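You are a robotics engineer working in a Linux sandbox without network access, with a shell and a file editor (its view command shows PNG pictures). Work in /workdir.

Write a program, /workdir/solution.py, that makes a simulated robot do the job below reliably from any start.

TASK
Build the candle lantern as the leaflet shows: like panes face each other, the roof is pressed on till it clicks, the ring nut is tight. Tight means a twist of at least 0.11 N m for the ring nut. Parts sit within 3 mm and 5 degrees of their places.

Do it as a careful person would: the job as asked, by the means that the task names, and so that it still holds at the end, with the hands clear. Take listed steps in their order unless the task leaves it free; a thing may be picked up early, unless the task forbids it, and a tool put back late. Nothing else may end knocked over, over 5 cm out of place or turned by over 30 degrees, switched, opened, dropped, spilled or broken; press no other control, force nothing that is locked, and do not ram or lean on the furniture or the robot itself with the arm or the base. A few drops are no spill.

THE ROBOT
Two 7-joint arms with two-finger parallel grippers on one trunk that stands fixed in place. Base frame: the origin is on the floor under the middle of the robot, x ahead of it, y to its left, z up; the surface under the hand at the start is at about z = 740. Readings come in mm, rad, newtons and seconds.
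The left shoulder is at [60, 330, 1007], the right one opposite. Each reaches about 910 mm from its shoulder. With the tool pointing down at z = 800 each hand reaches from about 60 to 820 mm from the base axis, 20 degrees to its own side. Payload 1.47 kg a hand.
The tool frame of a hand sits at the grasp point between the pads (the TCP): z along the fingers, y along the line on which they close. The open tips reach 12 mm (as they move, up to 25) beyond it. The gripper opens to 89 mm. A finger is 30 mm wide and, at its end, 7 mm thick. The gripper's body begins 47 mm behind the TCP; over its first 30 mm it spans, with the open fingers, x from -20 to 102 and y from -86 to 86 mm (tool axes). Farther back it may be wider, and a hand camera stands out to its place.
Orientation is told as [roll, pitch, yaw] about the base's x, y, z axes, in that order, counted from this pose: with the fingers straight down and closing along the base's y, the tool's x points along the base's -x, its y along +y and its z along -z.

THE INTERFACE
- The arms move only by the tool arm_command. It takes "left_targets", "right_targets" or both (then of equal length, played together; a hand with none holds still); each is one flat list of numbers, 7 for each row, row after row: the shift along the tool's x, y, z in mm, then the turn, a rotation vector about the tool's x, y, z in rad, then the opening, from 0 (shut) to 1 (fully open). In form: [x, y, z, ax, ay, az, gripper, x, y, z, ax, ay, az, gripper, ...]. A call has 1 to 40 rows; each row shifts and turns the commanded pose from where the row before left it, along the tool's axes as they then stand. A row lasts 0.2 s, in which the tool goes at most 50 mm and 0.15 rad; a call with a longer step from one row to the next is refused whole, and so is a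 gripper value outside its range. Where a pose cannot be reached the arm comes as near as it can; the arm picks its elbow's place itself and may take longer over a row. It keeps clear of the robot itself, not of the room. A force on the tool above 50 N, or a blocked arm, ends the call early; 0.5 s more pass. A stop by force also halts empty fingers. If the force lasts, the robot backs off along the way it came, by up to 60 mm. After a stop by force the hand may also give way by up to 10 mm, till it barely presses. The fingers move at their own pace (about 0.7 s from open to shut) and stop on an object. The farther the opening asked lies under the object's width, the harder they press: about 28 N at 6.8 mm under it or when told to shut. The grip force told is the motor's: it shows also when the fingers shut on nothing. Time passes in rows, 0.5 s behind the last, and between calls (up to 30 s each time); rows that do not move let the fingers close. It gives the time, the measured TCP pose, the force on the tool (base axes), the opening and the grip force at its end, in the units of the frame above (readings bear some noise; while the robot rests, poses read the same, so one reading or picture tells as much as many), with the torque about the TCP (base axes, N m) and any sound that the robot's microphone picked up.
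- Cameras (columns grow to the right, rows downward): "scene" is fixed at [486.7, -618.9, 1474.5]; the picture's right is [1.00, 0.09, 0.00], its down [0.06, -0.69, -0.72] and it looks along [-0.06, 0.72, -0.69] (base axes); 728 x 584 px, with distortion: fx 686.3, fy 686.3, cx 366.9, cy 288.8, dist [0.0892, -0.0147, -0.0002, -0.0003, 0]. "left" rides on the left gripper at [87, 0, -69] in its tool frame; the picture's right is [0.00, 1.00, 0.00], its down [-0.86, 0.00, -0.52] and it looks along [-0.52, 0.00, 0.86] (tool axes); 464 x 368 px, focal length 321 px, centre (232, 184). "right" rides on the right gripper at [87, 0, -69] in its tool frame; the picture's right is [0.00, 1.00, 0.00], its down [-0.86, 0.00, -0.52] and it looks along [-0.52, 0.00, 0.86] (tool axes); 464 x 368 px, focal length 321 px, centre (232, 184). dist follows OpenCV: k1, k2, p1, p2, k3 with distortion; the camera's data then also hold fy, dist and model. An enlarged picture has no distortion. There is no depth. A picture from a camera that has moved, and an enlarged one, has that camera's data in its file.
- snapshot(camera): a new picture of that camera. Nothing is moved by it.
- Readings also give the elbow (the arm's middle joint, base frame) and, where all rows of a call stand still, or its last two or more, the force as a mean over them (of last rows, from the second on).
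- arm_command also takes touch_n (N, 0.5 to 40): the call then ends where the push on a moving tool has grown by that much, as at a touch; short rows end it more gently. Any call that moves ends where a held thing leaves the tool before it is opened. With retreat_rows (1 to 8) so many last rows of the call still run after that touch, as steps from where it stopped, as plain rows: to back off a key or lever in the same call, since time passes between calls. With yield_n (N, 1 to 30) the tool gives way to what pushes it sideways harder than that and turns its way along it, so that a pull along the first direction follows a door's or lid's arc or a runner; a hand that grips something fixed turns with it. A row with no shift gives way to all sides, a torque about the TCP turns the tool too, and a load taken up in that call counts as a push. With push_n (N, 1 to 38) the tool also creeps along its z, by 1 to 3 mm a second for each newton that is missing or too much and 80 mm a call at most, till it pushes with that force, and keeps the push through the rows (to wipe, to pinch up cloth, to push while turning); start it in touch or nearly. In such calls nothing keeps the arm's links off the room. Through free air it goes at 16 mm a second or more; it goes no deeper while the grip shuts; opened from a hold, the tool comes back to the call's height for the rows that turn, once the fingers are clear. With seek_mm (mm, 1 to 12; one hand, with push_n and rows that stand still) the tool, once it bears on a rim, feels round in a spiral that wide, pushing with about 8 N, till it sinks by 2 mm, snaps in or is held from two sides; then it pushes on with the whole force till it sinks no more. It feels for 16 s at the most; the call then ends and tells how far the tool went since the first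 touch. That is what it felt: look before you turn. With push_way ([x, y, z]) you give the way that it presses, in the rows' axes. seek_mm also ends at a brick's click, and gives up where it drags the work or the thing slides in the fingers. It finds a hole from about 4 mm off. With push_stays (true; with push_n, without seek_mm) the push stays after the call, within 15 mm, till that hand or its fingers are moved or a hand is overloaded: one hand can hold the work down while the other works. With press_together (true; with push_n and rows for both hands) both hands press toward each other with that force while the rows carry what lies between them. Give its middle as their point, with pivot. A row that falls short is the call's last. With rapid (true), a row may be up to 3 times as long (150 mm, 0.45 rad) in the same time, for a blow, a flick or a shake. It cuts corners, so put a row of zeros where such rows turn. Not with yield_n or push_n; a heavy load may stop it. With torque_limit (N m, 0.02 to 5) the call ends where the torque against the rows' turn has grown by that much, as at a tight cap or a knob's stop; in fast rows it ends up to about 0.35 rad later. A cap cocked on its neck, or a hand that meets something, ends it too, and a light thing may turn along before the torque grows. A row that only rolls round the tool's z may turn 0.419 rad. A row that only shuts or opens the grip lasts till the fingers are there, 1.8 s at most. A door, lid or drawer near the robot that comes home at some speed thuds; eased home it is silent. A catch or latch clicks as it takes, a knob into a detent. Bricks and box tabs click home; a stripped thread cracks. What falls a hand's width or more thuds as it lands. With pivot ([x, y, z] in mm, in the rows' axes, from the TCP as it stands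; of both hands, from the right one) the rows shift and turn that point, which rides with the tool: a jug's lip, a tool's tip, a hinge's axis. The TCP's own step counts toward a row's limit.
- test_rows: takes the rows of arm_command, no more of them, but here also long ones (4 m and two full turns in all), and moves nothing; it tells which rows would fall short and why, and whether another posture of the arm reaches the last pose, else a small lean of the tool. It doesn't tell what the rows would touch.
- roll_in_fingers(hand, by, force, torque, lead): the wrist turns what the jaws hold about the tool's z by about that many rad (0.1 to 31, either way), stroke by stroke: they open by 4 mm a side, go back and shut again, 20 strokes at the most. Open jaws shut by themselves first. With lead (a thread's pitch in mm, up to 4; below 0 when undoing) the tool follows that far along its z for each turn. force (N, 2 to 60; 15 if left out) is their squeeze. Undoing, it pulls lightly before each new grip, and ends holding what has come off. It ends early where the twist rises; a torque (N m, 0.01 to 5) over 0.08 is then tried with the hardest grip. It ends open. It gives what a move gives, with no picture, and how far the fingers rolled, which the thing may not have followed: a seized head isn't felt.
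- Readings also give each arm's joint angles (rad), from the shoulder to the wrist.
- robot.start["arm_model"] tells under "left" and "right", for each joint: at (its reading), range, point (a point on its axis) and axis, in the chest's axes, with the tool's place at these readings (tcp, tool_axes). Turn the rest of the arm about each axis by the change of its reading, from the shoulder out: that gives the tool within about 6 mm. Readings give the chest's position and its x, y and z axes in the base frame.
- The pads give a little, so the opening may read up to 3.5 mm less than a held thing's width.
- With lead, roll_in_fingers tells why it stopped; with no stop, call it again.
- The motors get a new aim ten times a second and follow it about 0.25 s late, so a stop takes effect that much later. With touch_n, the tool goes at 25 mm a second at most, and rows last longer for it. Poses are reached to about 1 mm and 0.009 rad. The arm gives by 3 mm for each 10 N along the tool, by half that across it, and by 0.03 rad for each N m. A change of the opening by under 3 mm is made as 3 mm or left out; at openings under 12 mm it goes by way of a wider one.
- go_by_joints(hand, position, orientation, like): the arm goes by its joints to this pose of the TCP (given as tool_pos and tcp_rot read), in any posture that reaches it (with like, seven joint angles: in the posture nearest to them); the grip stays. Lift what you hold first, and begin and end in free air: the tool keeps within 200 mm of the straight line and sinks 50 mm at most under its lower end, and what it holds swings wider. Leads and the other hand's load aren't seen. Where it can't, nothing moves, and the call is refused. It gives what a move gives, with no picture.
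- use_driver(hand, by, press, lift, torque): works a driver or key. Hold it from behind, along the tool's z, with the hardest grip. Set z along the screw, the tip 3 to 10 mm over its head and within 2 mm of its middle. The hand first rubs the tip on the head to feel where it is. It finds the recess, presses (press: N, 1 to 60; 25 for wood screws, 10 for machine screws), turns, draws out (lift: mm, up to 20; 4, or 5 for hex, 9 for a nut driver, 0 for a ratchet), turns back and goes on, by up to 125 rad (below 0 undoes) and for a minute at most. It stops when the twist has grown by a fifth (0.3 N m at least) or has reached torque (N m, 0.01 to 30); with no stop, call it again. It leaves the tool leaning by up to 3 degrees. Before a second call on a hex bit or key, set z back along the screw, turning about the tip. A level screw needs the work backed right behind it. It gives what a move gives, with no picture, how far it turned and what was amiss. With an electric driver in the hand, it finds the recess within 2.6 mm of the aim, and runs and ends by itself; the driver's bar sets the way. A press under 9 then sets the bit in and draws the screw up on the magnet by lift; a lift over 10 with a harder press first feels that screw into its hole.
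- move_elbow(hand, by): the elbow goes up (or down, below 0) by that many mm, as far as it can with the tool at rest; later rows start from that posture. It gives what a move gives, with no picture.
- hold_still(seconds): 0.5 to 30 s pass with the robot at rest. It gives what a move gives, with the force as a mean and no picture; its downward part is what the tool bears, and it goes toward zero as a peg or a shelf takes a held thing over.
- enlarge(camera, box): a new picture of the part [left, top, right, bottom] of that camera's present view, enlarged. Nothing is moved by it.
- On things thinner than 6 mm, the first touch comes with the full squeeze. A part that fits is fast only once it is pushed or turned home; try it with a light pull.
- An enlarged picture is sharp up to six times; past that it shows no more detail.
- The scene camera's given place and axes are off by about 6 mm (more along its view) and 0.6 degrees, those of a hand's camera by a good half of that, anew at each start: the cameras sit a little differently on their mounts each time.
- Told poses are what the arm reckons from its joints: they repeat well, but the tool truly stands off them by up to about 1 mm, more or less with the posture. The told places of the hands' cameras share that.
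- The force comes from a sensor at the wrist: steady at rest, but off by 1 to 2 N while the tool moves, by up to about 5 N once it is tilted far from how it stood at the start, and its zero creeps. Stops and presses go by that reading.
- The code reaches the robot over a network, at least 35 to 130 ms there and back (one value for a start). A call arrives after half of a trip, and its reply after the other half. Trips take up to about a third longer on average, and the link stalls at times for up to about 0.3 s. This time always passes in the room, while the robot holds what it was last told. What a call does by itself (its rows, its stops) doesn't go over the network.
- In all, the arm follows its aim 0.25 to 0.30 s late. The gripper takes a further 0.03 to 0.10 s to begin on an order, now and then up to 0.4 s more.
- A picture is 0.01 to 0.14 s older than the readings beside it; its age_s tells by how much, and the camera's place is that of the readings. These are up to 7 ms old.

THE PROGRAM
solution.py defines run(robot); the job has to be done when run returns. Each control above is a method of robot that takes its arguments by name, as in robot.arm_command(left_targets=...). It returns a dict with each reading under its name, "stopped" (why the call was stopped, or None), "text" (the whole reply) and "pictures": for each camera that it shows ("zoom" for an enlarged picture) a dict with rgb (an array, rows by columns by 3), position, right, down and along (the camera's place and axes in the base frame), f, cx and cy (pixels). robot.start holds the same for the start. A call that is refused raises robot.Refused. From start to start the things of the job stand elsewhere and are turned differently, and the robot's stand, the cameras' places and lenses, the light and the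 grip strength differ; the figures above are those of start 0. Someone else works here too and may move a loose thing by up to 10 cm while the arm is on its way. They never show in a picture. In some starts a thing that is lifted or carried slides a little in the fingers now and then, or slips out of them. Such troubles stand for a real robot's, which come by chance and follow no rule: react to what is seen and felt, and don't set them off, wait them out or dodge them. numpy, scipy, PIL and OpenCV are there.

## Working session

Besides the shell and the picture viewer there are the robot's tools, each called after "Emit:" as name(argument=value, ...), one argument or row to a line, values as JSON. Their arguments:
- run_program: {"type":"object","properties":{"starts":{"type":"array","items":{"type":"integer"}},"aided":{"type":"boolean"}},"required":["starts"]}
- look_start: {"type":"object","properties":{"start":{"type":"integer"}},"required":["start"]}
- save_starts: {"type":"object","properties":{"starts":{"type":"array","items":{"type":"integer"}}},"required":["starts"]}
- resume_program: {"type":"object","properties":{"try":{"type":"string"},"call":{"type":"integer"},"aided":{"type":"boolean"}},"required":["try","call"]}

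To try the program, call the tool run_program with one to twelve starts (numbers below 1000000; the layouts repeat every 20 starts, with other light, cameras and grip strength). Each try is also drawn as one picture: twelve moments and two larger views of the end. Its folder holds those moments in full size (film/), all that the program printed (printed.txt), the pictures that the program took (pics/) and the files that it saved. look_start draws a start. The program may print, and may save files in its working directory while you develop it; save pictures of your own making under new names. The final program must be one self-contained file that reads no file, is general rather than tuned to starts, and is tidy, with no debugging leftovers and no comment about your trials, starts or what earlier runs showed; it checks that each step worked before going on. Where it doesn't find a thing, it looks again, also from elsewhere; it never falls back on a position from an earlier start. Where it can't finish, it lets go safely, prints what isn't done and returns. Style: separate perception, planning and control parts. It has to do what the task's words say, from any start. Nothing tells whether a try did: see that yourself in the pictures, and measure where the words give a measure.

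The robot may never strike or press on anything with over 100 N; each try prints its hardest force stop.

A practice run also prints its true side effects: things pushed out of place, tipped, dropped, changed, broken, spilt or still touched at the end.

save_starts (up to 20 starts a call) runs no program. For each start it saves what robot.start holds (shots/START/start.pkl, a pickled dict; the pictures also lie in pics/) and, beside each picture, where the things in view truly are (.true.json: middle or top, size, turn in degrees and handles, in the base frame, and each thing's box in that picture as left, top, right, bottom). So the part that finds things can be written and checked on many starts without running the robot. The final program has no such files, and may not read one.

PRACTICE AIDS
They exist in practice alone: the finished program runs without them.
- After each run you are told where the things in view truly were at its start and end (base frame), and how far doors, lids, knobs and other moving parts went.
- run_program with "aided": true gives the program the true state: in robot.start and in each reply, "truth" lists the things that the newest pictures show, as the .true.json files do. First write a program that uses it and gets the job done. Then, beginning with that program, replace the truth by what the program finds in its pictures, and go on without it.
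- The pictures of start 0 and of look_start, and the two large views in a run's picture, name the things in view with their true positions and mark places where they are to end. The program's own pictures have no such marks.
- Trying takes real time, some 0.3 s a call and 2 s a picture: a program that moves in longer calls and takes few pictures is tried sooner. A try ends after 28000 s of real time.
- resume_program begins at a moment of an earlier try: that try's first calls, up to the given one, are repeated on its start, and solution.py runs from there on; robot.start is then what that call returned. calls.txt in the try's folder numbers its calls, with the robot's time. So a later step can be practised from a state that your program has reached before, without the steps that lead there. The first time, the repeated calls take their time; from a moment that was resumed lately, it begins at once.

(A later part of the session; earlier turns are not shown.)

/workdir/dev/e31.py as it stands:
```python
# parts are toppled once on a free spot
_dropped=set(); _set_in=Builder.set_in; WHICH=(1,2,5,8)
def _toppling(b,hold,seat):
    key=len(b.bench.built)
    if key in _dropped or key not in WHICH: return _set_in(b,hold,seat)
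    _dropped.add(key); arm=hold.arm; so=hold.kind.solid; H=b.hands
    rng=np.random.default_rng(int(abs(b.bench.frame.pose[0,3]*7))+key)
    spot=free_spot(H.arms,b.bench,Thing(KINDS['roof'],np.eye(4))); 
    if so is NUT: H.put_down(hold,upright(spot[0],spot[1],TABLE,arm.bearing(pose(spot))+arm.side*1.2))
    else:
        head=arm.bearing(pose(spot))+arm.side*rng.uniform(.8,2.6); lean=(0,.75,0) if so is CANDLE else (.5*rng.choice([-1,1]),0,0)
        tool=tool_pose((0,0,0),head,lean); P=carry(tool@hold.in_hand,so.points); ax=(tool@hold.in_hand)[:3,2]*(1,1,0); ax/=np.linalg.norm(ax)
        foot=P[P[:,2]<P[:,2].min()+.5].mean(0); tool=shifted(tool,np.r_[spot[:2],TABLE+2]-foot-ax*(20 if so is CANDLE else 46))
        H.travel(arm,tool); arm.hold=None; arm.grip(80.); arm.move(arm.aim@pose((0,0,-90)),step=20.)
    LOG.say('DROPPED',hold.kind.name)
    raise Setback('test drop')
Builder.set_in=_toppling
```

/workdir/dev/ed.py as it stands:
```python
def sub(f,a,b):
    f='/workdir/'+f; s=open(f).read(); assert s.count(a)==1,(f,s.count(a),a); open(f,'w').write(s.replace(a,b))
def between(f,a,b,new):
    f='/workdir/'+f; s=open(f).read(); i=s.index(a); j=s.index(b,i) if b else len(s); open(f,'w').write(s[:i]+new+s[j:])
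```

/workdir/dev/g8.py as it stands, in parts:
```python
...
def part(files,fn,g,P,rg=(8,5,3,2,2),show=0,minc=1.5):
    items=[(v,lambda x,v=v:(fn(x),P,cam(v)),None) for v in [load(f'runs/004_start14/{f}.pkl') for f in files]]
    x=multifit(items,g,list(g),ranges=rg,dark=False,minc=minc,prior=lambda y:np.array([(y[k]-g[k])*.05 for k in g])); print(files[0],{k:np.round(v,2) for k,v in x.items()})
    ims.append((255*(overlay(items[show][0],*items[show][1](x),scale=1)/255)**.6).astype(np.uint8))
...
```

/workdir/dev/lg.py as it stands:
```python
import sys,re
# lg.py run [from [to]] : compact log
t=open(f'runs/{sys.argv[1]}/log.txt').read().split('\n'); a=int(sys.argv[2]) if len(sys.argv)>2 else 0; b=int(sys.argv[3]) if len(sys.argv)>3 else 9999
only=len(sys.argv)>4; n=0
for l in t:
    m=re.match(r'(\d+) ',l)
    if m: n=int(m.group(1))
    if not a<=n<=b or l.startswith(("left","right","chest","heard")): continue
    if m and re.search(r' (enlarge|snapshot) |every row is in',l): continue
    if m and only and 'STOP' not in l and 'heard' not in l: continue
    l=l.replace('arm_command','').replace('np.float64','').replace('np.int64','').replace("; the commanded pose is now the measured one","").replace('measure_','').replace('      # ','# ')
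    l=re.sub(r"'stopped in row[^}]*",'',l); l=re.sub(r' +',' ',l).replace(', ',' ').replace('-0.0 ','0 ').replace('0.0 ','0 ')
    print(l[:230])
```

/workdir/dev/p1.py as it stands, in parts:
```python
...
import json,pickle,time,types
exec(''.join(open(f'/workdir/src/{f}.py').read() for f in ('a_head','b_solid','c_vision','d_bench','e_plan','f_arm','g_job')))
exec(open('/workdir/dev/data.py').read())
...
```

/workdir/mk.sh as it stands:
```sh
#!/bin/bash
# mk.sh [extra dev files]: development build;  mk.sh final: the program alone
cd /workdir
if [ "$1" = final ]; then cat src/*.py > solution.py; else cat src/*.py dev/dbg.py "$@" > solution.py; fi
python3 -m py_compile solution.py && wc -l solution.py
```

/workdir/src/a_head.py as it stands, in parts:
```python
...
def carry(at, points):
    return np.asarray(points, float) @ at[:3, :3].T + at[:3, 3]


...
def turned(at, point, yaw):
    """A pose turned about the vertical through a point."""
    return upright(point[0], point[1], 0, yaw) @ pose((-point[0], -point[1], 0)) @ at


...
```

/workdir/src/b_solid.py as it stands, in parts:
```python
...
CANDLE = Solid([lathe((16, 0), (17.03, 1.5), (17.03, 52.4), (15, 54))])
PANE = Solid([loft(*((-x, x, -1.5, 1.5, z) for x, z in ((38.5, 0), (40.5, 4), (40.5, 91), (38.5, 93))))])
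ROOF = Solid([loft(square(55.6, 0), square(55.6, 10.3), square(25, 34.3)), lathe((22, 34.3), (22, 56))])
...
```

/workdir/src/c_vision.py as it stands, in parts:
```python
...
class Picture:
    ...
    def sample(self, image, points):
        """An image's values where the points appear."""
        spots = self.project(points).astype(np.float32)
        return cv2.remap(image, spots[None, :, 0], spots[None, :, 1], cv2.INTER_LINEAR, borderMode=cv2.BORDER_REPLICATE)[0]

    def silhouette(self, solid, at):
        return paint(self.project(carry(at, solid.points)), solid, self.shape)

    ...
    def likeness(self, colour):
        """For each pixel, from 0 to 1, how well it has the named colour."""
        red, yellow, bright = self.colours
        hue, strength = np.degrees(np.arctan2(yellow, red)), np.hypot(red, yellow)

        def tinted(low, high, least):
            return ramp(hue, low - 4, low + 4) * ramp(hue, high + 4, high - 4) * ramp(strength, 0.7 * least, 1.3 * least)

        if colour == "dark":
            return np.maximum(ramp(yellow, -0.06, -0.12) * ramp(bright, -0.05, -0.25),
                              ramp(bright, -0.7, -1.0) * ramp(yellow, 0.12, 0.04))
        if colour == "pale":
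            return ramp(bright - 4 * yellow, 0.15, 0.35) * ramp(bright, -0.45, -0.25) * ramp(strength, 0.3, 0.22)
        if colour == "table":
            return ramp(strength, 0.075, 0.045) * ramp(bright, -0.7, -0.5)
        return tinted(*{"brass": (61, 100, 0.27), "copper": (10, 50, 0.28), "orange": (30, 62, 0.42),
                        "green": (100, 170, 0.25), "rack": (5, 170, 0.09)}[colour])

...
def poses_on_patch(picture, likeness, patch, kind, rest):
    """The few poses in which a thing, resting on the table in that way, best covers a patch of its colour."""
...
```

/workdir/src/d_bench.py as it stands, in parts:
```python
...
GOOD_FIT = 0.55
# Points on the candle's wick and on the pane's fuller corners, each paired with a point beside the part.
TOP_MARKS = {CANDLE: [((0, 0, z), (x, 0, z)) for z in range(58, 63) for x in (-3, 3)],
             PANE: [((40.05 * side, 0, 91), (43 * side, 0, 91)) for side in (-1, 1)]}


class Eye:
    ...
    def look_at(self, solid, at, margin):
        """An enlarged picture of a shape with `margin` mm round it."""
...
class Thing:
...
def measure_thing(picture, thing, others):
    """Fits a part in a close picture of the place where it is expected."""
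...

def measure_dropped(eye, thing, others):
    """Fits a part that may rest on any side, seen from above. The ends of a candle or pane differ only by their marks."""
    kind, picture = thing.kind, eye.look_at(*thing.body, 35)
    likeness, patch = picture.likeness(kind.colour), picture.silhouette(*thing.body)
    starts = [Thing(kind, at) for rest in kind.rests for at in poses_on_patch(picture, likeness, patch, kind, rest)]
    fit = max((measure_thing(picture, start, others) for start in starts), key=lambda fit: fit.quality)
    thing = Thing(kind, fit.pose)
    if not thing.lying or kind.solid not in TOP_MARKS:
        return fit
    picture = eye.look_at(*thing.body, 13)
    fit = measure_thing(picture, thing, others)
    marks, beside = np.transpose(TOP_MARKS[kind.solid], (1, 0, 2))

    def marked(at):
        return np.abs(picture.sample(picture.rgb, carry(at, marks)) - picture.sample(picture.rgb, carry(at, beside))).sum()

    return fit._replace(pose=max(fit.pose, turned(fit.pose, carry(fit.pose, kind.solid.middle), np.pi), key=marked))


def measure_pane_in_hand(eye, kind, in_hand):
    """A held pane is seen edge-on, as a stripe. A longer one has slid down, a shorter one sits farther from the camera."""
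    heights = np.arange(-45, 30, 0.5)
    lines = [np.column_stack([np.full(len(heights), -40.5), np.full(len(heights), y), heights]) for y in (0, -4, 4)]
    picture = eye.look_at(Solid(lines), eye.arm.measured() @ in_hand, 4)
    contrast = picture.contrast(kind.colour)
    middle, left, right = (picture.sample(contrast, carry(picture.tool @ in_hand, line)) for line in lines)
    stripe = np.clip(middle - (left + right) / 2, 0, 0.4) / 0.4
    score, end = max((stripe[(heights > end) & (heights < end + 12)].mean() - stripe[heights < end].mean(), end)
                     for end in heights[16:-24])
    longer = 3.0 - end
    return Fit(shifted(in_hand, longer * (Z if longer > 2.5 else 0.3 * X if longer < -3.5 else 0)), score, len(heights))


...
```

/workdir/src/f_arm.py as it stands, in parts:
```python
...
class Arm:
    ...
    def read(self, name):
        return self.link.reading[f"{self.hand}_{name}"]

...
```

```bash
cd /workdir && cp -r src old/src_e && cat > /tmp/e.py <<'EOF'
exec(open('/workdir/dev/ed.py').read())
sub('b_solid','((38.5, 0), (40.5, 4), (40.5, 91), (38.5, 93))','((38.5, 0), (40.5, 2), (40.5, 91), (38.5, 93))')
sub('c_vision','"orange": (30, 62, 0.42)','"orange": (30, 72, 0.42)')
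sub('d_bench','''# Points on the candle's wick and on the pane's fuller corners, each paired with a point beside the part.
TOP_MARKS = {CANDLE: [((0, 0, z), (x, 0, z)) for z in range(58, 63) for x in (-3, 3)],
             PANE: [((40.05 * side, 0, 91), (43 * side, 0, 91)) for side in (-1, 1)]}
''','')
between('d_bench','def measure_dropped(','def measure_pane_in_hand(','''def measure_dropped(eye, thing, others):
    """Fits a part that may rest on any side, seen from above. The ends of a lying candle differ only by the wick."""
    kind, picture = thing.kind, eye.look_at(*thing.body, 35)
    likeness, patch = picture.likeness(kind.colour), picture.silhouette(*thing.body)
    starts = [Thing(kind, at) for rest in kind.rests for at in poses_on_patch(picture, likeness, patch, kind, rest)]
    fit = max((measure_thing(picture, start, others) for start in starts), key=lambda fit: fit.quality)
    thing = Thing(kind, fit.pose)
    if not thing.lying or kind.solid is not CANDLE:
        return fit
    picture = eye.look_at(*thing.body, 13)
    fit = measure_thing(picture, thing, others)

    def wick(at):
        middle, left, right = (picture.sample(picture.rgb, carry(at, [(x, 0, z) for z in range(58, 63)])) for x in (0, -3, 3))
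        return np.abs(middle - left).sum() + np.abs(middle - right).sum()

    return fit._replace(pose=max(fit.pose, turned(fit.pose, carry(fit.pose, CANDLE.middle), np.pi), key=wick))


''')
EOF
cat dev/ed.py; python3 /tmp/e.py && grep -n "def measure_pane_in_hand" -B4 -A2 src/d_bench.py | head -20; sed -n 1,12p src/d_bench.py
```

```text
def sub(f,a,b):
    f='/workdir/'+f; s=open(f).read(); assert s.count(a)==1,(f,s.count(a),a); open(f,'w').write(s.replace(a,b))
def between(f,a,b,new):
    f='/workdir/'+f; s=open(f).read(); i=s.index(a); j=s.index(b,i) if b else len(s); open(f,'w').write(s[:i]+new+s[j:])
# ======================================================================================
# Perception: the hands' cameras, and what is known to stand where
# ======================================================================================

FAIR_SCORE = 0.3
GOOD_FIT = 0.55
# Points on the candle's wick and on the pane's fuller corners, each paired with a point beside the part.
TOP_MARKS = {CANDLE: [((0, 0, z), (x, 0, z)) for z in range(58, 63) for x in (-3, 3)],
             PANE: [((40.05 * side, 0, 91), (43 * side, 0, 91)) for side in (-1, 1)]}


class Eye:Traceback (most recent call last):
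  File "/tmp/e.py", line 2, in <module>
    sub('b_solid','((38.5, 0), (40.5, 4), (40.5, 91), (38.5, 93))','((38.5, 0), (40.5, 2), (40.5, 91), (38.5, 93))')
    ~~~^^^^^^^^^^^^^^^^^^^^^^^^^^^^^^^^^^^^^^^^^^^^^^^^^^^^^^^^^^^^^^^^^^^^^^^^^^^^^^^^^^^^^^^^^^^^^^^^^^^^^^^^^^^^^
  File "<string>", line 2, in sub
FileNotFoundError: [Errno 2] No such file or directory: '/workdir/b_solid'
```

```bash
cd /workdir && sed -i "s#sub('\([a-g]_[a-z]*\)'#sub('src/\1.py'#; s#between('\([a-g]_[a-z]*\)'#between('src/\1.py'#" /tmp/e.py && python3 /tmp/e.py && sed -n 1,10p src/d_bench.py && ./mk.sh dev/e31.py && (time python3 dev/s1.py 023 029 | tail -30)
```

```text
# ======================================================================================
# Perception: the hands' cameras, and what is known to stand where
# ======================================================================================

FAIR_SCORE = 0.3
GOOD_FIT = 0.55


class Eye:
    """The camera on one hand."""
1901 solution.py
029_start23 45 True [] candle 0.63/0.00 nut 0.00/0.49 fallen cup 0.00 1.1s
029_start24 15 True [] candle 0.70/0.00 nut 0.00/0.60 fallen - 1.6s
029_start24 216 True [] candle 0.00/0.00 nut 0.57/0.61 fallen nut 0.05 1.1s
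029_start24 247 True [('nut', 14)] candle 0.00/0.00 nut 0.61/0.56 fallen nut 0.06 0.9s
029_start24 278 True [] candle 0.00/0.00 nut 0.58/0.64 fallen nut 0.06 0.8s
029_start25 15 True [] candle 0.76/0.00 nut 0.00/0.58 fallen - 1.4s
029_start27 15 True [] candle 0.87/0.00 nut 0.00/0.67 fallen - 1.5s
029_start27 189 True [] candle 0.00/0.00 nut 0.00/0.67 fallen cowl 0.00 0.8s
029_start28 15 True [] candle 0.74/0.00 nut 0.00/0.45 fallen - 1.4s
029_start28 106 True [] candle 0.00/0.00 nut 0.00/0.44 fallen orange pane 0.00 1.1s
029_start28 192 True [] candle 0.00/0.00 nut 0.00/0.45 fallen roof 0.12 1.4s
029_start29 15 True [] candle 0.79/0.00 nut 0.00/0.62 fallen - 1.3s
029_start29 168 True [] candle 0.00/0.00 nut 0.00/0.62 fallen roof 0.16 1.3s
029_start29 197 True [] candle 0.00/0.00 nut 0.00/0.59 fallen roof 0.14 1.3s
029_start29 222 True [] candle 0.00/0.00 nut 0.00/0.61 fallen roof 0.09 1.4s
029_start30 15 True [] candle 0.72/0.00 nut 0.00/0.66 fallen - 1.5s
029_start34 15 True [] candle 0.69/0.00 nut 0.00/0.73 fallen - 1.7s
029_start34 146 True [] candle 0.00/0.00 nut 0.00/0.73 fallen green pane 0.00 1.4s
029_start34 244 True [] candle 0.00/0.00 nut 0.53/0.57 fallen nut 0.06 1.1s
029_start34 273 True [] candle 0.00/0.00 nut 0.54/0.68 fallen nut 0.05 1.1s
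029_start37 15 True [] candle 0.70/0.00 nut 0.00/0.53 fallen - 1.5s
029_start37 214 True [] candle 0.00/0.00 nut 0.58/0.62 fallen nut 0.06 1.0s
029_start38 15 True [] candle 0.87/0.00 nut 0.00/0.61 fallen - 1.7s
029_start38 48 True [] candle 0.88/0.00 nut 0.00/0.63 fallen cup 0.83 1.3s
029_start38 80 True [] candle 0.85/0.00 nut 0.00/0.61 fallen cup 0.81 1.3s
029_start38 112 True [] candle 0.87/0.00 nut 0.00/0.63 fallen cup 0.81 1.2s
029_start39 15 True [] candle 0.60/0.00 nut 0.00/0.62 fallen - 1.3s
029_start39 129 True [] candle 0.00/0.00 nut 0.00/0.65 fallen green pane 0.00 1.2s
029_start39 175 True [] candle 0.00/0.00 nut 0.00/0.63 fallen green pane 0.00 1.2s
029_start39 274 True [] candle 0.00/0.00 nut 0.59/0.70 fallen nut 0.06 0.9s
real	1m33.325s
user	1m33.679s
sys	0m0.792s
```

```bash
cd /workdir && python3 dev/s1.py 023 029 > /tmp/s1.txt; wc -l /tmp/s1.txt; grep -v "True \[\]" /tmp/s1.txt; cat dev/s1.py | head -40; ls runs 2>/dev/null | tail -5; ls
```

```text
59 /tmp/s1.txt
023_start12 15 second [] candle 0.76/0.00 nut 0.00/0.53 fallen cup 0.00 4.0s
023_start12 58 second [] candle 0.77/0.00 nut 0.00/0.54 fallen cup 0.00 3.9s
023_start12 102 second [] candle 0.78/0.00 nut 0.00/0.55 fallen cup 0.00 4.5s
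023_start12 167 second [] candle 0.78/0.43 nut 0.00/0.52 fallen candle 0.00 4.7s
023_start17 231 True [('nut', 12)] candle 0.00/0.00 nut 0.56/0.52 fallen nut 0.06 0.9s
023_start17 259 True [('nut', 13)] candle 0.00/0.00 nut 0.54/0.51 fallen nut 0.06 0.9s
023_start17 287 True [('nut', 12)] candle 0.00/0.00 nut 0.54/0.50 fallen nut 0.06 0.9s
029_start24 247 True [('nut', 14)] candle 0.00/0.00 nut 0.61/0.56 fallen nut 0.06 0.8s
# offline: replays the surveys of runs
exec(open('/workdir/dev/t3.py').read().split("if __name__")[0])
import re,time
def bench_from(st):
    B=Bench()
    if st['frame'] is not None: B.frame=Thing(KINDS['frame'],st['frame'])
    if st['leaflet']: B.leaflet=(Solid(st['leaflet'][0]),st['leaflet'][1])
    B.built=[(KINDS[n],p) for n,p in st['built']]; return B
def surveys(run):
    S={d['n']:d for d in shots(run)}; cur=[]; states=sorted(glob.glob(run+'/state*.pk'))
    for l in open(run+'/log.txt'):
        m=re.match(r'(\d+) \S* snapshot',l)
        if m and S[int(m[1])]['reading'][S[int(m[1])]['args']['camera']+'_tool_pos'][2]>1070: cur.append(S[int(m[1])])
        if '# SURVEY' in l and cur:
            prev=[f for f in states if int(f[-7:-3])<cur[0]['n']]
            yield cur,(bench_from(pickle.load(open(prev[-1],'rb'))) if prev else Bench()); cur=[]
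_search=search; SC={}
def search(pictures,kind,*a):
    r=_search(pictures,kind,*a); SC[kind.name]=r; return r
_fi=fallen_in
def fallen_in(*a):
    r=_fi(*a); SC['fallen']=r; return r
if __name__=='__main__':
  for run in sorted(r for a in sys.argv[1:] for r in glob.glob(f'runs/{a}*')):
    for ds,B in surveys(run):
        SC.clear(); t0=time.time(); P=[picture_of(run,d) for d in ds]; ok=read_bench(P[:4],B)
        if not ok and len(P)>4: ok=read_bench(P,B) and 'second'
        T=[t for d in ds for t in d['truth'] or []]; errs=[]
        for th in B.loose:
            c=[np.linalg.norm((t['centre']-th.middle)[:2]) for t in T if th.kind.name.split()[0] in t['name']]
            if c and min(c)>7: errs.append((th.kind.name,round(min(c))))
        def rests(n):
            r=SC.get(n,[]); return '/'.join(f"{max([s for s,a in r if (tilt_of(a)>.8)==l],default=0):.2f}" for l in(False,True))
        print(run[5:],ds[0]['n'],ok,errs,'candle',rests('candle'),'nut',rests('nut'),'fallen',f"{SC['fallen'][1].kind.name} {SC['fallen'][0]:.2f}" if 'fallen' in SC else '-',f'{time.time()-t0:.1f}s')
030_start6
031_start1
031_start6
032_start3
032_start5
__pycache__
dev
mk.sh
old
pics
runs
shots
solution.py
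src
start0
view
```

Emit:
run_program(
  starts=[5,14],
  aided=true,
)

```text
start 5: the program ran to its end; ended at 962 s after 549 calls; force stops 1, the hardest at 50 N; side effects: none; picture: runs/033_start5/film.png
truly, at the start (base frame, mm): lantern frame middle [362.0, 71.0, 794.0], turned -99.0 degrees; votive cup middle [564.0, 456.0, 754.0], turned -9.0 degrees; votive candle middle [576.0, 268.0, 767.0], turned 41.0 degrees; orange glass pane middle [474.0, 338.0, 792.0], turned 0.0 degrees; green glass pane middle [474.0, 234.0, 792.0], turned 0.0 degrees; orange glass pane middle [474.0, 286.0, 792.0], turned 0.0 degrees; green glass pane middle [474.0, 182.0, 792.0], turned 0.0 degrees; copper cowl middle [453.0, -72.0, 746.0], turned 117.0 degrees; lantern roof middle [323.0, -94.0, 778.0], turned -13.0 degrees; ring nut middle [588.0, 90.0, 748.0], turned -139.0 degrees
truly, at the end (base frame, mm): lantern frame middle [359.0, 73.0, 794.0], turned -107.0 degrees; orange glass pane middle [345.0, 30.0, 798.0], turned 163.0 degrees; green glass pane middle [402.0, 60.0, 798.0], turned -107.0 degrees; copper cowl middle [360.0, 74.0, 902.0], turned 113.0 degrees; lantern roof middle [359.0, 73.0, 878.0], turned -17.0 degrees; ring nut middle [359.0, 73.0, 930.0], turned -17.0 degrees
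[60] Looking again, as the left hand was stopped on its way (stopped in row 6 (left hand): the force on the tool passed its limit at 50 N (the readings are from after the stop); the commanded pose is now the measured one).
[125] Looking again, as test drop.
[264] Looking again, as test drop.
[395] Looking again, as test drop.
[543] The ring nut is tightened to 0.25 N m.
[549] The lantern is built.

start 14: the program ran to its end; ended at 1260 s after 801 calls; force stops 0; side effects: none; picture: runs/033_start14/film.png
truly, at the start (base frame, mm): lantern frame middle [461.0, 28.0, 794.0], turned 4.0 degrees; votive cup middle [364.0, 188.0, 754.0], turned 60.0 degrees; votive candle middle [600.0, 131.0, 767.0], turned -82.0 degrees; orange glass pane middle [474.0, 338.0, 792.0], turned 0.0 degrees; green glass pane middle [474.0, 234.0, 792.0], turned 0.0 degrees; orange glass pane middle [474.0, 286.0, 792.0], turned 0.0 degrees; green glass pane middle [474.0, 182.0, 792.0], turned 0.0 degrees; copper cowl middle [343.0, -5.0, 746.0], turned -122.0 degrees; lantern roof middle [400.0, -184.0, 778.0], turned 131.0 degrees; ring nut middle [542.0, -88.0, 748.0], turned 81.0 degrees; leaflet middle [776.0, -41.0, 873.0], turned -93.0 degrees
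truly, at the end (base frame, mm): lantern frame middle [470.0, 59.0, 794.0], turned -11.0 degrees; orange glass pane middle [425.0, 68.0, 798.0], turned -101.0 degrees; copper cowl middle [469.0, 60.0, 902.0], turned -118.0 degrees; lantern roof middle [470.0, 59.0, 878.0], turned 169.0 degrees; ring nut middle [470.0, 59.0, 930.0], turned -33.0 degrees
[61] Looking again, as test drop.
[126] Looking again, as the fingers met something on their way to the candle.
[201] Looking again, as the fingers closed to 40.7 mm, not on the candle.
[275] Looking again, as the fingers met something on their way to the candle.
[379] Looking again, as test drop.
[517] Looking again, as test drop.
[646] Looking again, as test drop.
[795] The ring nut is tightened to 0.26 N m.
[801] The lantern is built.
```

```bash
cd /workdir && python3 dev/lg.py 033_start14 55 330 | cut -c1-190 | grep -v "snapshot\|test_rows" | head -150
```

```text
55 60.4 {'touch_n': 5.0} Lx11 [600.3 131.3 792.5] [0.004 0.002 1.571] F[0.2 0.1 0.2] T[-0.01 0.02 0.01] w52.1/0.1 q[0.3 0 0 -1.2]
56 62.3 Lx2 [600.3 131.3 792.6] [0.002 0.002 1.571] F[0.3 0.1 0.3] T[-0.02 0.02 0.01] w33.6/27.4 q[0.3 0 0 -1.2]
57 64.1 Lx6 [600.5 131.5 941.9] [0.004 0.002 1.571] F[0.1 0.1 -0.6] T[0 0.02 0.01] w33.2/27.3 q[0.3 0 0 -1.2]
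58 65.8 go_by_joints Lx0 [461.2 -76.6 942.3] [0.002 0.747 1.138] F[-0.2 -0.1 -0.8] T[-0.01 -0.01 0.02] w33.2/27.1 q[0.1 0.5 0.7 -1.8]
59 67.8 Lx7 [466.0 -79.9 815.8] [0.063 0.696 1.194] F[-3.6 0.7 45.4] T[2.59 1.61 0.42] w33.2/27.8 q[0.2 0.5 0.6 -1.9]
60 69.1 Lx2 [467.7 -79.9 808.5] [-0.016 0.698 1.138] F[1.0 -2.6 27.3] T[1.86 -0.22 0.15] w80.0/0.7 q[0.1 0.5 0.7 -2.0]
61 70.9 Lx6 [487.8 -20.5 857.5] [-0.003 0.749 1.133] F[-0.3 0.1 -0.4] T[-0.05 -0.02 0.05] w79.6/0.1 q[0 0.5 0.7 -2.0]
# DROPPED candle
# PRINT Looking again as test drop.
62 71.8 Lx2 [487.6 -20.5 857.5] [-0.002 0.749 1.133] F[-0.3 0.1 -0.3] T[-0.04 -0.02 0.05] w79.6/0.1 q[0 0.5 0.7 -2.0]
63 72.8 Rx2 [339.8 -459.7 1019.9] [0 0.251 -0.702] F[0.2 -0.2 -0.3] T[0.03 0.03 0.0] w88.8/0 q[-0.1 -0.3 0 -2.8]
64 74.0 Lx2 [487.6 -20.5 857.5] [-0.002 0.749 1.133] F[-0.3 0.1 -0.3] T[-0.05 -0.01 0.06] w88.4/0.1 q[0 0.5 0.7 -2.0]
65 75.3 Lx4 [502.1 10 893.8] [-0.003 0.749 1.133] F[-0.2 0 -0.3] T[-0.03 -0.01 0.01] w88.4/0 q[-0.1 0.5 0.7 -2.0]
66 77.2 go_by_joints Lx0 [339.5 459.9 1020.0] [-0.004 0.251 0.7] F[0.2 -0.4 -0.2] T[0.05 0.03 -0.02] w88.4/0 q[-0.1 -0.3 0 -2.8]
67 78.7 go_by_joints Lx0 [370.3 329.4 1120.8] [-0.002 0.257 0.222] F[0.4 0.1 -0.2] T[-0.02 0.06 0.0] w88.8/0.2 q[0.4 -0.4 0 -2.8]
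68 80.2 Lx2 [370.2 329.9 1119.7] [-0.002 0.256 0.223] F[0.3 0 -0.1] T[0.01 0.05 0.0] w14.5/0 q[0.4 -0.4 0 -2.8]
70 82.3 go_by_joints Lx0 [370.4 131.8 1120.1] [0 0.26 0.002] F[0.3 -0.2 0.0] T[0.03 0.04 0.0] w14.5/0.1 q[0.9 -0.3 0.1 -2.6]
71 84.6 Lx2 [370.1 128.6 1119.8] [0 0.262 0.002] F[0.2 0 0.0] T[0 0.03 0.01] w88.8/0 q[0.9 -0.3 0.1 -2.6]
73 86.5 go_by_joints Lx0 [339.6 460.4 1019.6] [-0.003 0.251 0.7] F[0.6 0.4 0.0] T[-0.05 0.07 0.01] w88.8/0.1 q[-0.1 -0.3 0 -2.8]
74 87.9 go_by_joints Rx0 [370.3 -328.9 1120.7] [-0.002 0.258 -0.215] F[0.1 0.6 0.3] T[-0.04 -0.02 0.0] w88.8/0.1 q[0.4 -0.4 0 -2.8]
75 89.5 Rx2 [369.8 -330 1120.0] [0.003 0.258 -0.216] F[0.1 -0.1 -0.3] T[0.02 0.02 -0.02] w14.5/0 q[0.4 -0.4 0 -2.8]
77 91.5 go_by_joints Rx0 [371.2 -131.1 1120.5] [0 0.262 -0.004] F[0 0 0.0] T[0.01 -0.01 0.0] w14.5/0 q[0.9 -0.3 0.1 -2.6]
78 93.3 Rx2 [368.8 -128.5 1119.4] [0 0.262 0.005] F[0.3 -0.1 0.0] T[0.02 0.04 -0.01] w88.8/0.1 q[0.9 -0.3 0.1 -2.6]
# fit lantern_in_place dark q0.26 n305 d[ 1.3 -3.19 -0.05] r[-0. -0. 1.14] at[462.51 25.06 739.6 ] yaw5.4
80 96.5 go_by_joints Rx0 [525.7 -77.2 935.1] [-0.005 0.298 -0.035] F[0 0.4 0.4] T[-0.04 -0.02 0.01] w88.8/0.2 q[0.1 0.4 0 -2.6]
# fit thing pale q0.29 n95 d[1.32 1.63 0.2 ] r[-0. 0. 0.] at[463.19 -81.62 740.2 ] yaw0.0
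# fit thing pale q0.34 n95 d[1.68 1.63 0.2 ] r[-0. 0. -0.] at[463.24 -81.6 740.2 ] yaw-0.0
# fit thing pale q0.96 n133 d[ 0.55 -0.14 0.37] r[-0. 0. 1.34] at[479.08 -49.96 757.37] yaw-25.2
# fit thing pale q0.96 n133 d[ 0.55 -0.14 0.37] r[-0. 0. 1.34] at[479.08 -49.96 757.37] yaw-25.2
# fit thing pale q0.96 n133 d[ 0.62 -0.01 0.36] r[0. 0. 1.34] at[456.13 -98.68 757.36] yaw154.8
# fit thing pale q0.96 n133 d[ 0.62 -0.01 0.36] r[0. 0. 1.34] at[456.13 -98.68 757.36] yaw154.8
# fit thing pale q0.96 n133 d[ 0.87 -0.16 0.4 ] r[-0. 0. -1.78] at[479.07 -49.96 757.4 ] yaw-25.2
# fit thing pale q0.96 n133 d[ 0.87 -0.16 0.4 ] r[-0. 0. -1.78] at[479.07 -49.96 757.4 ] yaw-25.2
# fit thing pale q0.97 n204 d[ 0.27 -0.12 0.43] r[-0. 0. 0.05] at[479.15 -49.2 757.8 ] yaw-25.2
# fit thing pale q0.97 n204 d[0.09 0.75 0.45] r[-0. 0. 0.05] at[479.15 -49.2 757.81] yaw-25.2
# SURVEY [469. 57. 794.] True True [('candle_' 468 -74 758) ('roof' 398 -185 768) ('cowl' 342 -6 746) ('nut_' 538 -89 748) ('green pane' 474 182 792) ('green pane' 474 234 792) ('orange pane
# ===== candle cpu 6
84 99.6 go_by_joints Rx0 [340.8 -459.1 1020.4] [0 0.248 -0.698] F[0.2 -0.2 -0.2] T[0.03 0.04 -0.01] w88.8/0.1 q[-0.1 -0.3 0 -2.8]
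# PLAN candle right>left wound 2.5/2.0 room 0/60
87 101.9 go_by_joints Lx0 [467.3 -75.0 882.6] [0.003 0.004 0.086] F[0.3 0 -0.3] T[-0.03 0.06 -0.01] w88.8/0 q[0.7 0 0 -2.3]
88 103.0 Lx3 [467.8 -72.8 841.9] [-0.004 -0.002 0.086] F[0.4 -0.1 0.2] T[0.03 0.05 0.0] w76.0/0.1 q[0.7 0 0 -2.3]
# fit thing pale q0.98 n196 d[-0.13 0.19 -0.02] r[-0. 0. 0.01] at[457.15 -98.47 757.78] yaw154.8
# fit thing pale q0.98 n196 d[ 0.95 -0.39 -0.02] r[-0. 0. 0.01] at[457.15 -98.47 757.78] yaw154.8
90 104.1 Lx2 [469.5 -73.2 812.1] [-0.004 -0.002 0.086] F[0.2 -0.2 0.1] T[0.02 0.03 0.0] w76.0/0.1 q[0.7 0.1 0 -2.3]
91 106.8 {'touch_n': 5.0} Lx11 [467.9 -74.0 760.1] [-0.004 0 0.086] F[0.3 -0.3 0.2] T[0.05 0.05 0.0] w76.0/0 q[0.7 0.1 0 -2.2]
92 108.6 {'touch_n': 3.0} Lx12 [467.9 -74.6 757.1] [-0.004 -0.002 0.086] F[0.4 -0.1 0.8] T[0.06 0.04 0.0] w76.0/0.3 q[0.7 0.1 -0.1 -2.2] STOP stopped in row 6 (left hand): touch
93 109.6 Lx2 [468.2 -74.2 760.0] [-0.004 -0.002 0.086] F[0.3 -0.3 0.1] T[0.04 0.06 0.0] w76.0/0.2 q[0.7 0.1 -0.1 -2.2]
94 110.9 Lx2 [468.7 -74.8 761.2] [-0.004 -0.002 0.086] F[0.6 1.2 2.9] T[0.05 0.08 -0.03] w60.5/27.9 q[0.7 0.1 -0.1 -2.2]
95 112.7 Lx6 [467.7 -75.3 887.1] [-0.004 -0.002 0.086] F[0.7 -0.1 -0.2] T[0.01 0.11 -0.01] w60.5/27.7 q[0.7 0.1 0 -2.2]
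96 115.2 go_by_joints Lx0 [463.6 -58.0 886.6] [-0.004 0.002 1.658] F[0.3 -0.1 -0.3] T[0.01 0.05 -0.01] w60.5/28.3 q[0.8 0 0 -0.7]
97 116.5 Lx4 [463.5 -58.3 804.8] [-0.004 0.002 1.658] F[0.5 -0.2 -0.5] T[0.03 0.08 0.0] w60.5/28.2 q[0.8 0 0 -0.7]
98 119.1 {'touch_n': 5.0} Lx10 [463.3 -58.4 765.9] [-0.004 0.002 1.657] F[0.1 -0.3 -0.3] T[0.05 0.01 0.01] w60.5/27.2 q[0.8 0 0 -0.7]
99 121.3 {'touch_n': 4.0} Lx19 [463.6 -58.3 761.3] [-0.004 0.002 1.657] F[0.3 -0.2 0.0] T[0.04 0.03 0.0] w60.5/28.2 q[0.8 0 0 -0.7] STOP stopped in row 8 (left hand): touch
100 122.5 Lx2 [463.6 -58.3 761.3] [-0.004 0.002 1.657] F[0.3 -0.3 0.1] T[0.05 0.03 0.0] w75.2/0.1 q[0.8 0 0 -0.7]
101 124.3 Lx6 [463.3 -58.8 893.5] [-0.004 0.002 1.658] F[0.4 -0.2 0.2] T[0.03 0.06 -0.01] w75.2/0 q[0.8 0 0 -0.7]
102 127.4 go_by_joints Lx0 [370.1 330 1119.8] [-0.004 0.26 0.225] F[0.3 -0.6 -0.5] T[0.09 0.05 -0.03] w75.2/0.1 q[0.4 -0.4 0 -2.8]
103 129.0 Lx2 [370 330 1119.7] [-0.002 0.26 0.218] F[0.5 -0.4 -0.1] T[0.05 0.07 -0.01] w13.7/0 q[0.4 -0.4 0 -2.8]
105 131.0 go_by_joints Lx0 [370.6 130.9 1119.8] [0.002 0.264 0.004] F[0.5 0.1 -0.4] T[-0.03 0.09 0.0] w13.7/0.1 q[0.8 -0.3 0.1 -2.6]
106 133.3 Lx2 [369.9 129.9 1119.8] [0 0.264 0.004] F[0.2 -0.1 -0.1] T[0.02 0.03 -0.01] w88.8/0 q[0.9 -0.3 0.1 -2.6]
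108 135.3 go_by_joints Lx0 [339.8 460.8 1020.0] [-0.005 0.253 0.7] F[0.4 -0.1 0.0] T[0.03 0.06 0.0] w88.8/0 q[-0.1 -0.3 0 -2.8]
109 137.4 go_by_joints Rx0 [370.1 -330.5 1119.9] [0.002 0.264 -0.218] F[0.3 0.2 -0.1] T[-0.02 0.04 0.0] w88.8/0.1 q[0.4 -0.4 0 -2.8]
110 139.0 Rx2 [370 -330.6 1119.9] [0.002 0.264 -0.218] F[0.1 0.5 -0.1] T[-0.07 0.02 0.01] w13.7/0 q[0.4 -0.4 0 -2.8]
112 140.4 go_by_joints Rx0 [369.4 -129.5 1119.4] [0 0.258 -0.002] F[0.4 0.4 0.3] T[-0.07 0.04 0.01] w13.7/0.1 q[0.9 -0.3 0.1 -2.6]
113 142.0 Rx2 [369.8 -130.3 1119.6] [-0.002 0.26 -0.002] F[0.3 0.1 -0.1] T[-0.02 0.04 0.0] w88.8/0.1 q[0.9 -0.3 0.1 -2.6]
# fit lantern_in_place dark q0.92 n320 d[-0.58 -0.96 -0.66] r[-0. -0. 0.34] at[468.89 55.83 739.34] yaw-9.7
115 145.2 go_by_joints Rx0 [519.9 -84.0 924.7] [-0.004 0.297 -0.403] F[0.1 0.2 0.3] T[-0.03 0.01 0.0] w88.8/0.1 q[0.3 0.1 0.2 -2.4]
# fit thing pale q0.33 n85 d[-0.91 1.35 0.04] r[-0. -0. 0.] at[470.37 -60.95 740.04] yaw0.0
# fit thing pale q0.33 n85 d[-0.91 1.35 0.04] r[-0. -0. 0.] at[470.37 -60.95 740.04] yaw0.0
# fit thing pale q0.96 n123 d[0.36 0.28 0.78] r[-0. -0. -1.44] at[438.2 -46.45 757.78] yaw65.1
# fit thing pale q0.96 n123 d[0.36 0.28 0.78] r[-0. -0. -1.44] at[438.2 -46.45 757.78] yaw65.1
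# fit thing pale q0.97 n123 d[0.22 0.34 0.69] r[ 0. 0. -1.46] at[487.05 -69.11 757.69] yaw-114.9
# fit thing pale q0.97 n123 d[0.22 0.34 0.69] r[ 0. 0. -1.46] at[487.05 -69.11 757.69] yaw-114.9
# fit thing pale q0.96 n123 d[0.36 0.28 0.78] r[-0. -0. 1.68] at[438.2 -46.45 757.78] yaw65.1
# fit thing pale q0.96 n123 d[0.36 0.28 0.78] r[-0. -0. 1.68] at[438.2 -46.45 757.78] yaw65.1
# fit thing pale q0.96 n187 d[ 0.28 0.13 -0.05] r[ 0. 0. -0.04] at[487.01 -69.12 757.64] yaw-114.9
# fit thing pale q0.96 n187 d[-0.03 0. -0.04] r[ 0. 0. -0.04] at[487.01 -69.12 757.65] yaw-114.9
# SURVEY [469. 57. 794.] True True [('candle_' 463 -58 758) ('roof' 398 -185 768) ('cowl' 343 -4 746) ('nut_' 539 -89 748) ('green pane' 475 182 792) ('green pane' 475 234 792) ('orange pane
119 148.1 go_by_joints Rx0 [340.7 -459.6 1020.3] [0 0.248 -0.697] F[0.3 0.2 0.0] T[-0.03 0.04 0.01] w88.8/0.1 q[-0.1 -0.3 0 -2.8]
# PLAN candle right>left wound 1.0/2.0 room 0/60
122 149.8 go_by_joints Rx0 [480.5 -65.8 883.1] [-0.007 -0.003 -0.435] F[-0.2 0.5 0.0] T[-0.08 -0.03 -0.01] w88.8/0 q[0.3 0.2 -0.1 -2.1]
123 151.7 Rx3 [479.6 -65.6 853.3] [0.003 0 -0.435] F[0.1 0.1 -0.1] T[-0.02 -0.01 -0.01] w54.8/0 q[0.3 0.2 -0.1 -2.1]
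# fit thing pale q0.99 n178 d[ 0.51 -0.05 -0.99] r[ 0. 0. -0.04] at[487.07 -69.52 756.65] yaw-115.0
# fit thing pale q0.98 n178 d[ 0.07 -0.39 -1. ] r[ 0. 0. -0.03] at[487.07 -69.52 756.64] yaw-115.0
125 153.2 Rx2 [479.6 -66.0 822.4] [0.002 0 -0.435] F[0.1 0.2 0.2] T[-0.02 0.01 -0.01] w52.1/0 q[0.3 0.2 -0.1 -2.1]
126 155.1 {'touch_n': 5.0} Rx11 [480.3 -65.4 802.4] [0.003 0 -0.435] F[0.1 0.1 0.0] T[-0.01 0.01 0.0] w52.1/0.1 q[0.4 0.2 -0.1 -2.1] STOP stopped in row 6 (right hand): touch
# PRINT Looking again as the fingers met something on their way to the candle.
127 156.0 Lx2 [340 460 1019.8] [-0.003 0.251 0.698] F[0.2 0.1 -0.2] T[-0.01 0.04 -0.01] w88.8/0 q[-0.1 -0.3 0 -2.8]
128 157.0 Rx2 [480.6 -65.5 802.6] [0.003 0 -0.435] F[0.3 0.1 -0.1] T[-0.01 0.04 0.0] w52.1/0.1 q[0.4 0.2 -0.1 -2.1]
129 158.1 Rx2 [479.6 -66.0 802.6] [0.003 0 -0.435] F[0.1 0.1 -0.1] T[-0.02 0.01 0.0] w66.8/0.1 q[0.4 0.2 -0.1 -2.1]
130 159.5 Rx4 [479.5 -66.0 852.5] [0.003 0 -0.435] F[-0.1 0 -0.1] T[0 -0.01 -0.01] w66.8/0 q[0.4 0.2 -0.1 -2.1]
131 160.7 Rx3 [479.7 -66.1 885.1] [0.003 0 -0.435] F[0.2 0.2 0.1] T[-0.02 0.02 -0.01] w66.8/0 q[0.4 0.2 0 -2.1]
132 163.0 go_by_joints Rx0 [341.0 -459.1 1020.2] [-0.002 0.248 -0.698] F[0.2 0 -0.1] T[0 0.03 0.0] w66.8/0 q[-0.1 -0.3 0 -2.8]
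133 164.4 go_by_joints Lx0 [370.1 330.1 1120.2] [0.003 0.255 0.22] F[0.3 -0.3 -0.4] T[0.05 0.07 -0.01] w88.8/0 q[0.4 -0.4 -0.1 -2.8]
134 165.9 Lx2 [370 329.7 1119.7] [0.003 0.256 0.22] F[0.1 0.1 -0.2] T[-0.01 0.03 -0.01] w14.1/0 q[0.4 -0.4 0 -2.8]
136 168.0 go_by_joints Lx0 [370.3 131.4 1120.3] [0 0.262 0.006] F[0.3 0 -0.1] T[0.01 0.04 0.0] w14.1/0.1 q[0.9 -0.3 0.1 -2.6]
137 170.3 Lx2 [370.2 130.3 1120.4] [0 0.262 -0.003] F[0.3 0.1 -0.1] T[-0.02 0.04 0.01] w88.4/0 q[0.9 -0.3 0.1 -2.6]
139 172.4 go_by_joints Lx0 [339.6 460.5 1020.3] [0.002 0.251 0.705] F[0.4 0.4 0.1] T[-0.06 0.05 0.0] w88.4/0 q[-0.1 -0.3 0 -2.8]
140 174.6 go_by_joints Rx0 [369.9 -330 1119.7] [-0.002 0.256 -0.221] F[0.3 0.2 -0.1] T[-0.02 0.05 0.01] w66.8/0 q[0.4 -0.4 0 -2.8]
141 175.9 Rx2 [369.9 -330 1119.7] [-0.002 0.255 -0.221] F[0.2 0.2 -0.1] T[-0.03 0.04 0.01] w13.7/0 q[0.4 -0.4 0 -2.8]
143 178.0 go_by_joints Rx0 [370.5 -131.1 1119.4] [0.004 0.259 0.002] F[0.4 0.4 0.0] T[-0.05 0.06 0.01] w13.7/0.1 q[0.8 -0.3 0.1 -2.6]
144 180.3 Rx2 [370.5 -129.9 1120.4] [0.004 0.259 0.002] F[0.2 0.2 0.0] T[-0.03 0.03 0.0] w88.4/0 q[0.8 -0.3 0.1 -2.6]
# fit lantern_in_place dark q0.91 n317 d[-0.13 0.07 -0.34] r[-0. -0. 1.34] at[469.34 56.85 739.66] yaw-8.7
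146 183.5 go_by_joints Rx0 [519.8 -83.5 924.5] [-0.002 0.3 -0.405] F[0.9 0.5 0.2] T[-0.08 0.1 0.03] w88.4/0.1 q[0.3 0.1 0.2 -2.4]
# fit thing pale q0.41 n85 d[-1.21 0.95 0.06] r[-0. -0. 0.] at[470.49 -61.39 740.06] yaw0.0
# fit thing pale q0.41 n85 d[-1.21 0.95 0.06] r[-0. -0. 0.] at[470.49 -61.39 740.06] yaw0.0
# fit thing pale q0.94 n122 d[0.22 0.32 0.25] r[-0. -0. -1.52] at[438.84 -46.54 757.25] yaw65.0
# fit thing pale q0.94 n122 d[0.22 0.32 0.25] r[-0. -0. -1.52] at[438.84 -46.54 757.25] yaw65.0
# fit thing pale q0.97 n122 d[0.42 0.24 0.18] r[ 0. 0. -1.52] at[487.67 -69.26 757.18] yaw-115.0
# fit thing pale q0.97 n122 d[0.42 0.24 0.18] r[ 0. 0. -1.52] at[487.67 -69.26 757.18] yaw-115.0
# fit thing pale q0.97 n122 d[0.09 0.38 0.18] r[0. 0. 1.6] at[487.67 -69.27 757.18] yaw-115.0
# fit thing pale q0.97 n122 d[0.42 0.24 0.18] r[0. 0. 1.61] at[487.67 -69.26 757.18] yaw-115.0
# fit thing pale q0.98 n188 d[0.2 0.19 0.06] r[ 0. 0. -0.04] at[486.86 -69.68 757.24] yaw-115.0
# fit thing pale q0.98 n188 d[-0.8 -0.4 0.06] r[ 0. 0. -0.04] at[486.86 -69.68 757.24] yaw-115.0
# SURVEY [469. 57. 794.] True True [('candle_' 462 -58 757) ('roof' 399 -184 768) ('cowl' 342 -5 746) ('nut_' 540 -88 748) ('green pane' 475 183 792) ('green pane' 475 235 792) ('orange pane
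# ===== candle cpu 11
150 186.4 go_by_joints Rx0 [340.9 -459.2 1020.1] [0.002 0.249 -0.696] F[0.2 0.3 -0.1] T[-0.03 0.03 0.0] w88.4/0 q[-0.1 -0.3 0 -2.8]
# PLAN candle right>left wound 1.0/2.0 room 0/60
153 190.4 go_by_joints Rx0 [463.1 -58.8 878.9] [0 0 -1.485] F[0.2 0.1 0.0] T[-0.02 0.03 -0.01] w88.4/0.1 q[0.4 0.2 0 -1.0]
154 191.5 Rx3 [462.2 -58.6 840.5] [0 0 -1.485] F[0.2 0.4 0.1] T[-0.05 0.02 -0.01] w75.6/0 q[0.5 0.1 0 -1.0]
# fit thing pale q0.99 n198 d[ 0.1 0.34 -0.18] r[-0. -0. 0.17] at[487.41 -68.98 757.06] yaw-114.8
# fit thing pale q0.99 n198 d[ 0.52 0.62 -0.18] r[-0. -0. 0.19] at[487.41 -68.97 757.05] yaw-114.8
156 192.6 Rx2 [463.5 -58.1 810.8] [0 0 -1.485] F[0.2 0.1 0.1] T[-0.02 0.03 0.0] w75.6/0 q[0.5 0.1 -0.1 -1.0]
157 195.3 {'touch_n': 5.0} Rx11 [463.2 -57.9 760.6] [0 -0.002 -1.485] F[0.2 0.2 0.1] T[-0.03 0.03 0.0] w75.6/0 q[0.5 0.1 -0.1 -1.0]
158 197.3 {'touch_n': 3.0} Rx13 [463.6 -57.7 757.2] [0 0 -1.485] F[0.4 0.3 0.7] T[-0.05 0.03 0.0] w75.6/0.1 q[0.5 0.1 -0.1 -1.0] STOP stopped in row 7 (right hand): touch
159 198.2 Rx2 [463.3 -57.7 760.1] [0 0 -1.485] F[0.3 0.2 0.0] T[-0.03 0.04 -0.01] w75.6/0 q[0.5 0.1 -0.1 -1.0]
160 199.4 Rx2 [463.9 -57.8 761.4] [0 0 -1.485] F[-0.7 -0.1 2.6] T[-0.06 0.04 0.0] w60.5/27.3 q[0.5 0.1 -0.1 -1.0]
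161 201.2 Rx6 [463.8 -58.8 886.5] [0 0 -1.485] F[0.1 0.3 -0.3] T[-0.04 0.01 -0.01] w60.5/27.5 q[0.4 0.2 0 -1.0]
162 205.4 go_by_joints Rx0 [436.6 -62.1 886.9] [-0.002 0 1.653] F[0 0.2 -0.4] T[-0.02 0 0.0] w60.5/26.7 q[0.6 0 0 2.1]
163 206.8 Rx4 [436.2 -62.3 805.0] [0 0 1.654] F[0 0.2 -0.3] T[-0.03 0.01 -0.01] w60.5/26.8 q[0.6 0 0 2.1]
164 209.3 {'touch_n': 5.0} Rx10 [436.7 -62.1 766.5] [0 0.002 1.654] F[0.1 0.1 -0.4] T[-0.02 0 0.0] w60.5/27.4 q[0.6 0 0 2.1]
165 211.7 {'touch_n': 4.0} Rx19 [436.6 -62.0 761.5] [0 0 1.654] F[0.3 0.4 0.5] T[-0.04 0.03 -0.01] w60.5/27.5 q[0.6 0 0 2.1] STOP stopped in row 9 (right hand): touch
166 212.8 Rx2 [436.6 -62.0 761.4] [0 0 1.654] F[0.1 0.2 0.1] T[-0.03 0.01 -0.01] w75.2/0 q[0.6 0 0 2.1]
167 214.6 Rx6 [436.3 -62.6 883.3] [-0.002 0 1.654] F[0.1 0.4 0.1] T[-0.06 0.02 -0.01] w75.2/0.1 q[0.6 0 0 2.1]
168 220.8 go_by_joints Rx0 [340.1 -460.5 1020.0] [0.002 0.251 -0.698] F[0.4 0 0.0] T[0 0.05 0.0] w75.2/0 q[-0.1 -0.3 0 -2.8]
169 222.2 go_by_joints Lx0 [370 329.4 1120.3] [0 0.262 0.22] F[0.3 0.1 -0.1] T[-0.02 0.06 0.0] w88.4/0.1 q[0.4 -0.4 0 -2.8]
170 223.8 Lx2 [370.1 329.7 1120.4] [0 0.262 0.22] F[0.4 0 -0.2] T[0.01 0.08 0.0] w14.5/0.1 q[0.4 -0.4 0 -2.8]
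172 225.1 go_by_joints Lx0 [369.4 128.5 1119.4] [0.007 0.263 0.002] F[0.9 -0.1 -0.1] T[-0.01 0.16 -0.01] w14.5/0.2 q[0.9 -0.3 0.1 -2.6]
173 226.1 Lx2 [370.9 131.9 1120.3] [-0.007 0.258 -0.002] F[0.5 -0.1 -0.2] T[0 0.07 0.0] w88.8/0.2 q[0.8 -0.3 0.1 -2.6]
175 228.8 go_by_joints Lx0 [339.9 460 1020.0] [-0.002 0.249 0.703] F[0.5 0 0.0] T[-0.01 0.07 -0.02] w88.8/0 q[-0.1 -0.3 0 -2.8]
176 230.2 go_by_joints Rx0 [369.7 -329.8 1120.0] [0 0.26 -0.218] F[0.1 0.3 0.2] T[-0.04 0.01 0.0] w75.2/0 q[0.4 -0.4 0 -2.8]
177 231.5 Rx2 [369.8 -330.6 1120.3] [0.002 0.262 -0.218] F[0.1 0.2 0.0] T[-0.02 0.02 -0.01] w13.7/0 q[0.4 -0.4 0 -2.8]
179 233.6 go_by_joints Rx0 [370.7 -131.4 1119.9] [0.002 0.262 -0.001] F[0.1 0.3 0.0] T[-0.04 0.01 0.0] w13.7/0 q[0.9 -0.3 0.1 -2.6]
180 235.8 Rx2 [369.3 -128.4 1119.8] [0 0.262 0.004] F[0.2 0.2 0.1] T[-0.03 0.03 0.0] w88.8/0.2 q[0.9 -0.3 0.1 -2.6]
# fit lantern_in_place dark q0.90 n314 d[ 0. -0.06 -0.35] r[-0. -0. 1.49] at[469.47 56.72 739.65] yaw-8.5
182 238.7 go_by_joints Rx0 [492.0 -88.6 924.8] [-0.004 0.302 -0.417] F[-0.1 0.2 -0.2] T[-0.03 0 -0.01] w88.8/0 q[0.4 0 0.2 -2.4]
# fit thing pale q0.36 n87 d[ 2.02 -0.94 0.24] r[0. 0. 0.] at[428.44 -58.58 740.24] yaw0.0
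# fit thing pale q0.41 n88 d[ 1.8 -0.47 0.36] r[ 0. 0. -0.] at[428.53 -58.25 740.36] yaw-0.0
# fit thing pale q0.99 n122 d[0.49 0.34 0.22] r[-0. -0. 1.49] at[411.74 -49.97 757.22] yaw64.9
# fit thing pale q0.99 n122 d[0.49 0.34 0.22] r[-0. -0. 1.49] at[411.74 -49.97 757.22] yaw64.9
# fit thing pale q0.98 n122 d[0.36 0.4 0.22] r[0. 0. 1.48] at[460.51 -72.79 757.22] yaw-115.1
```

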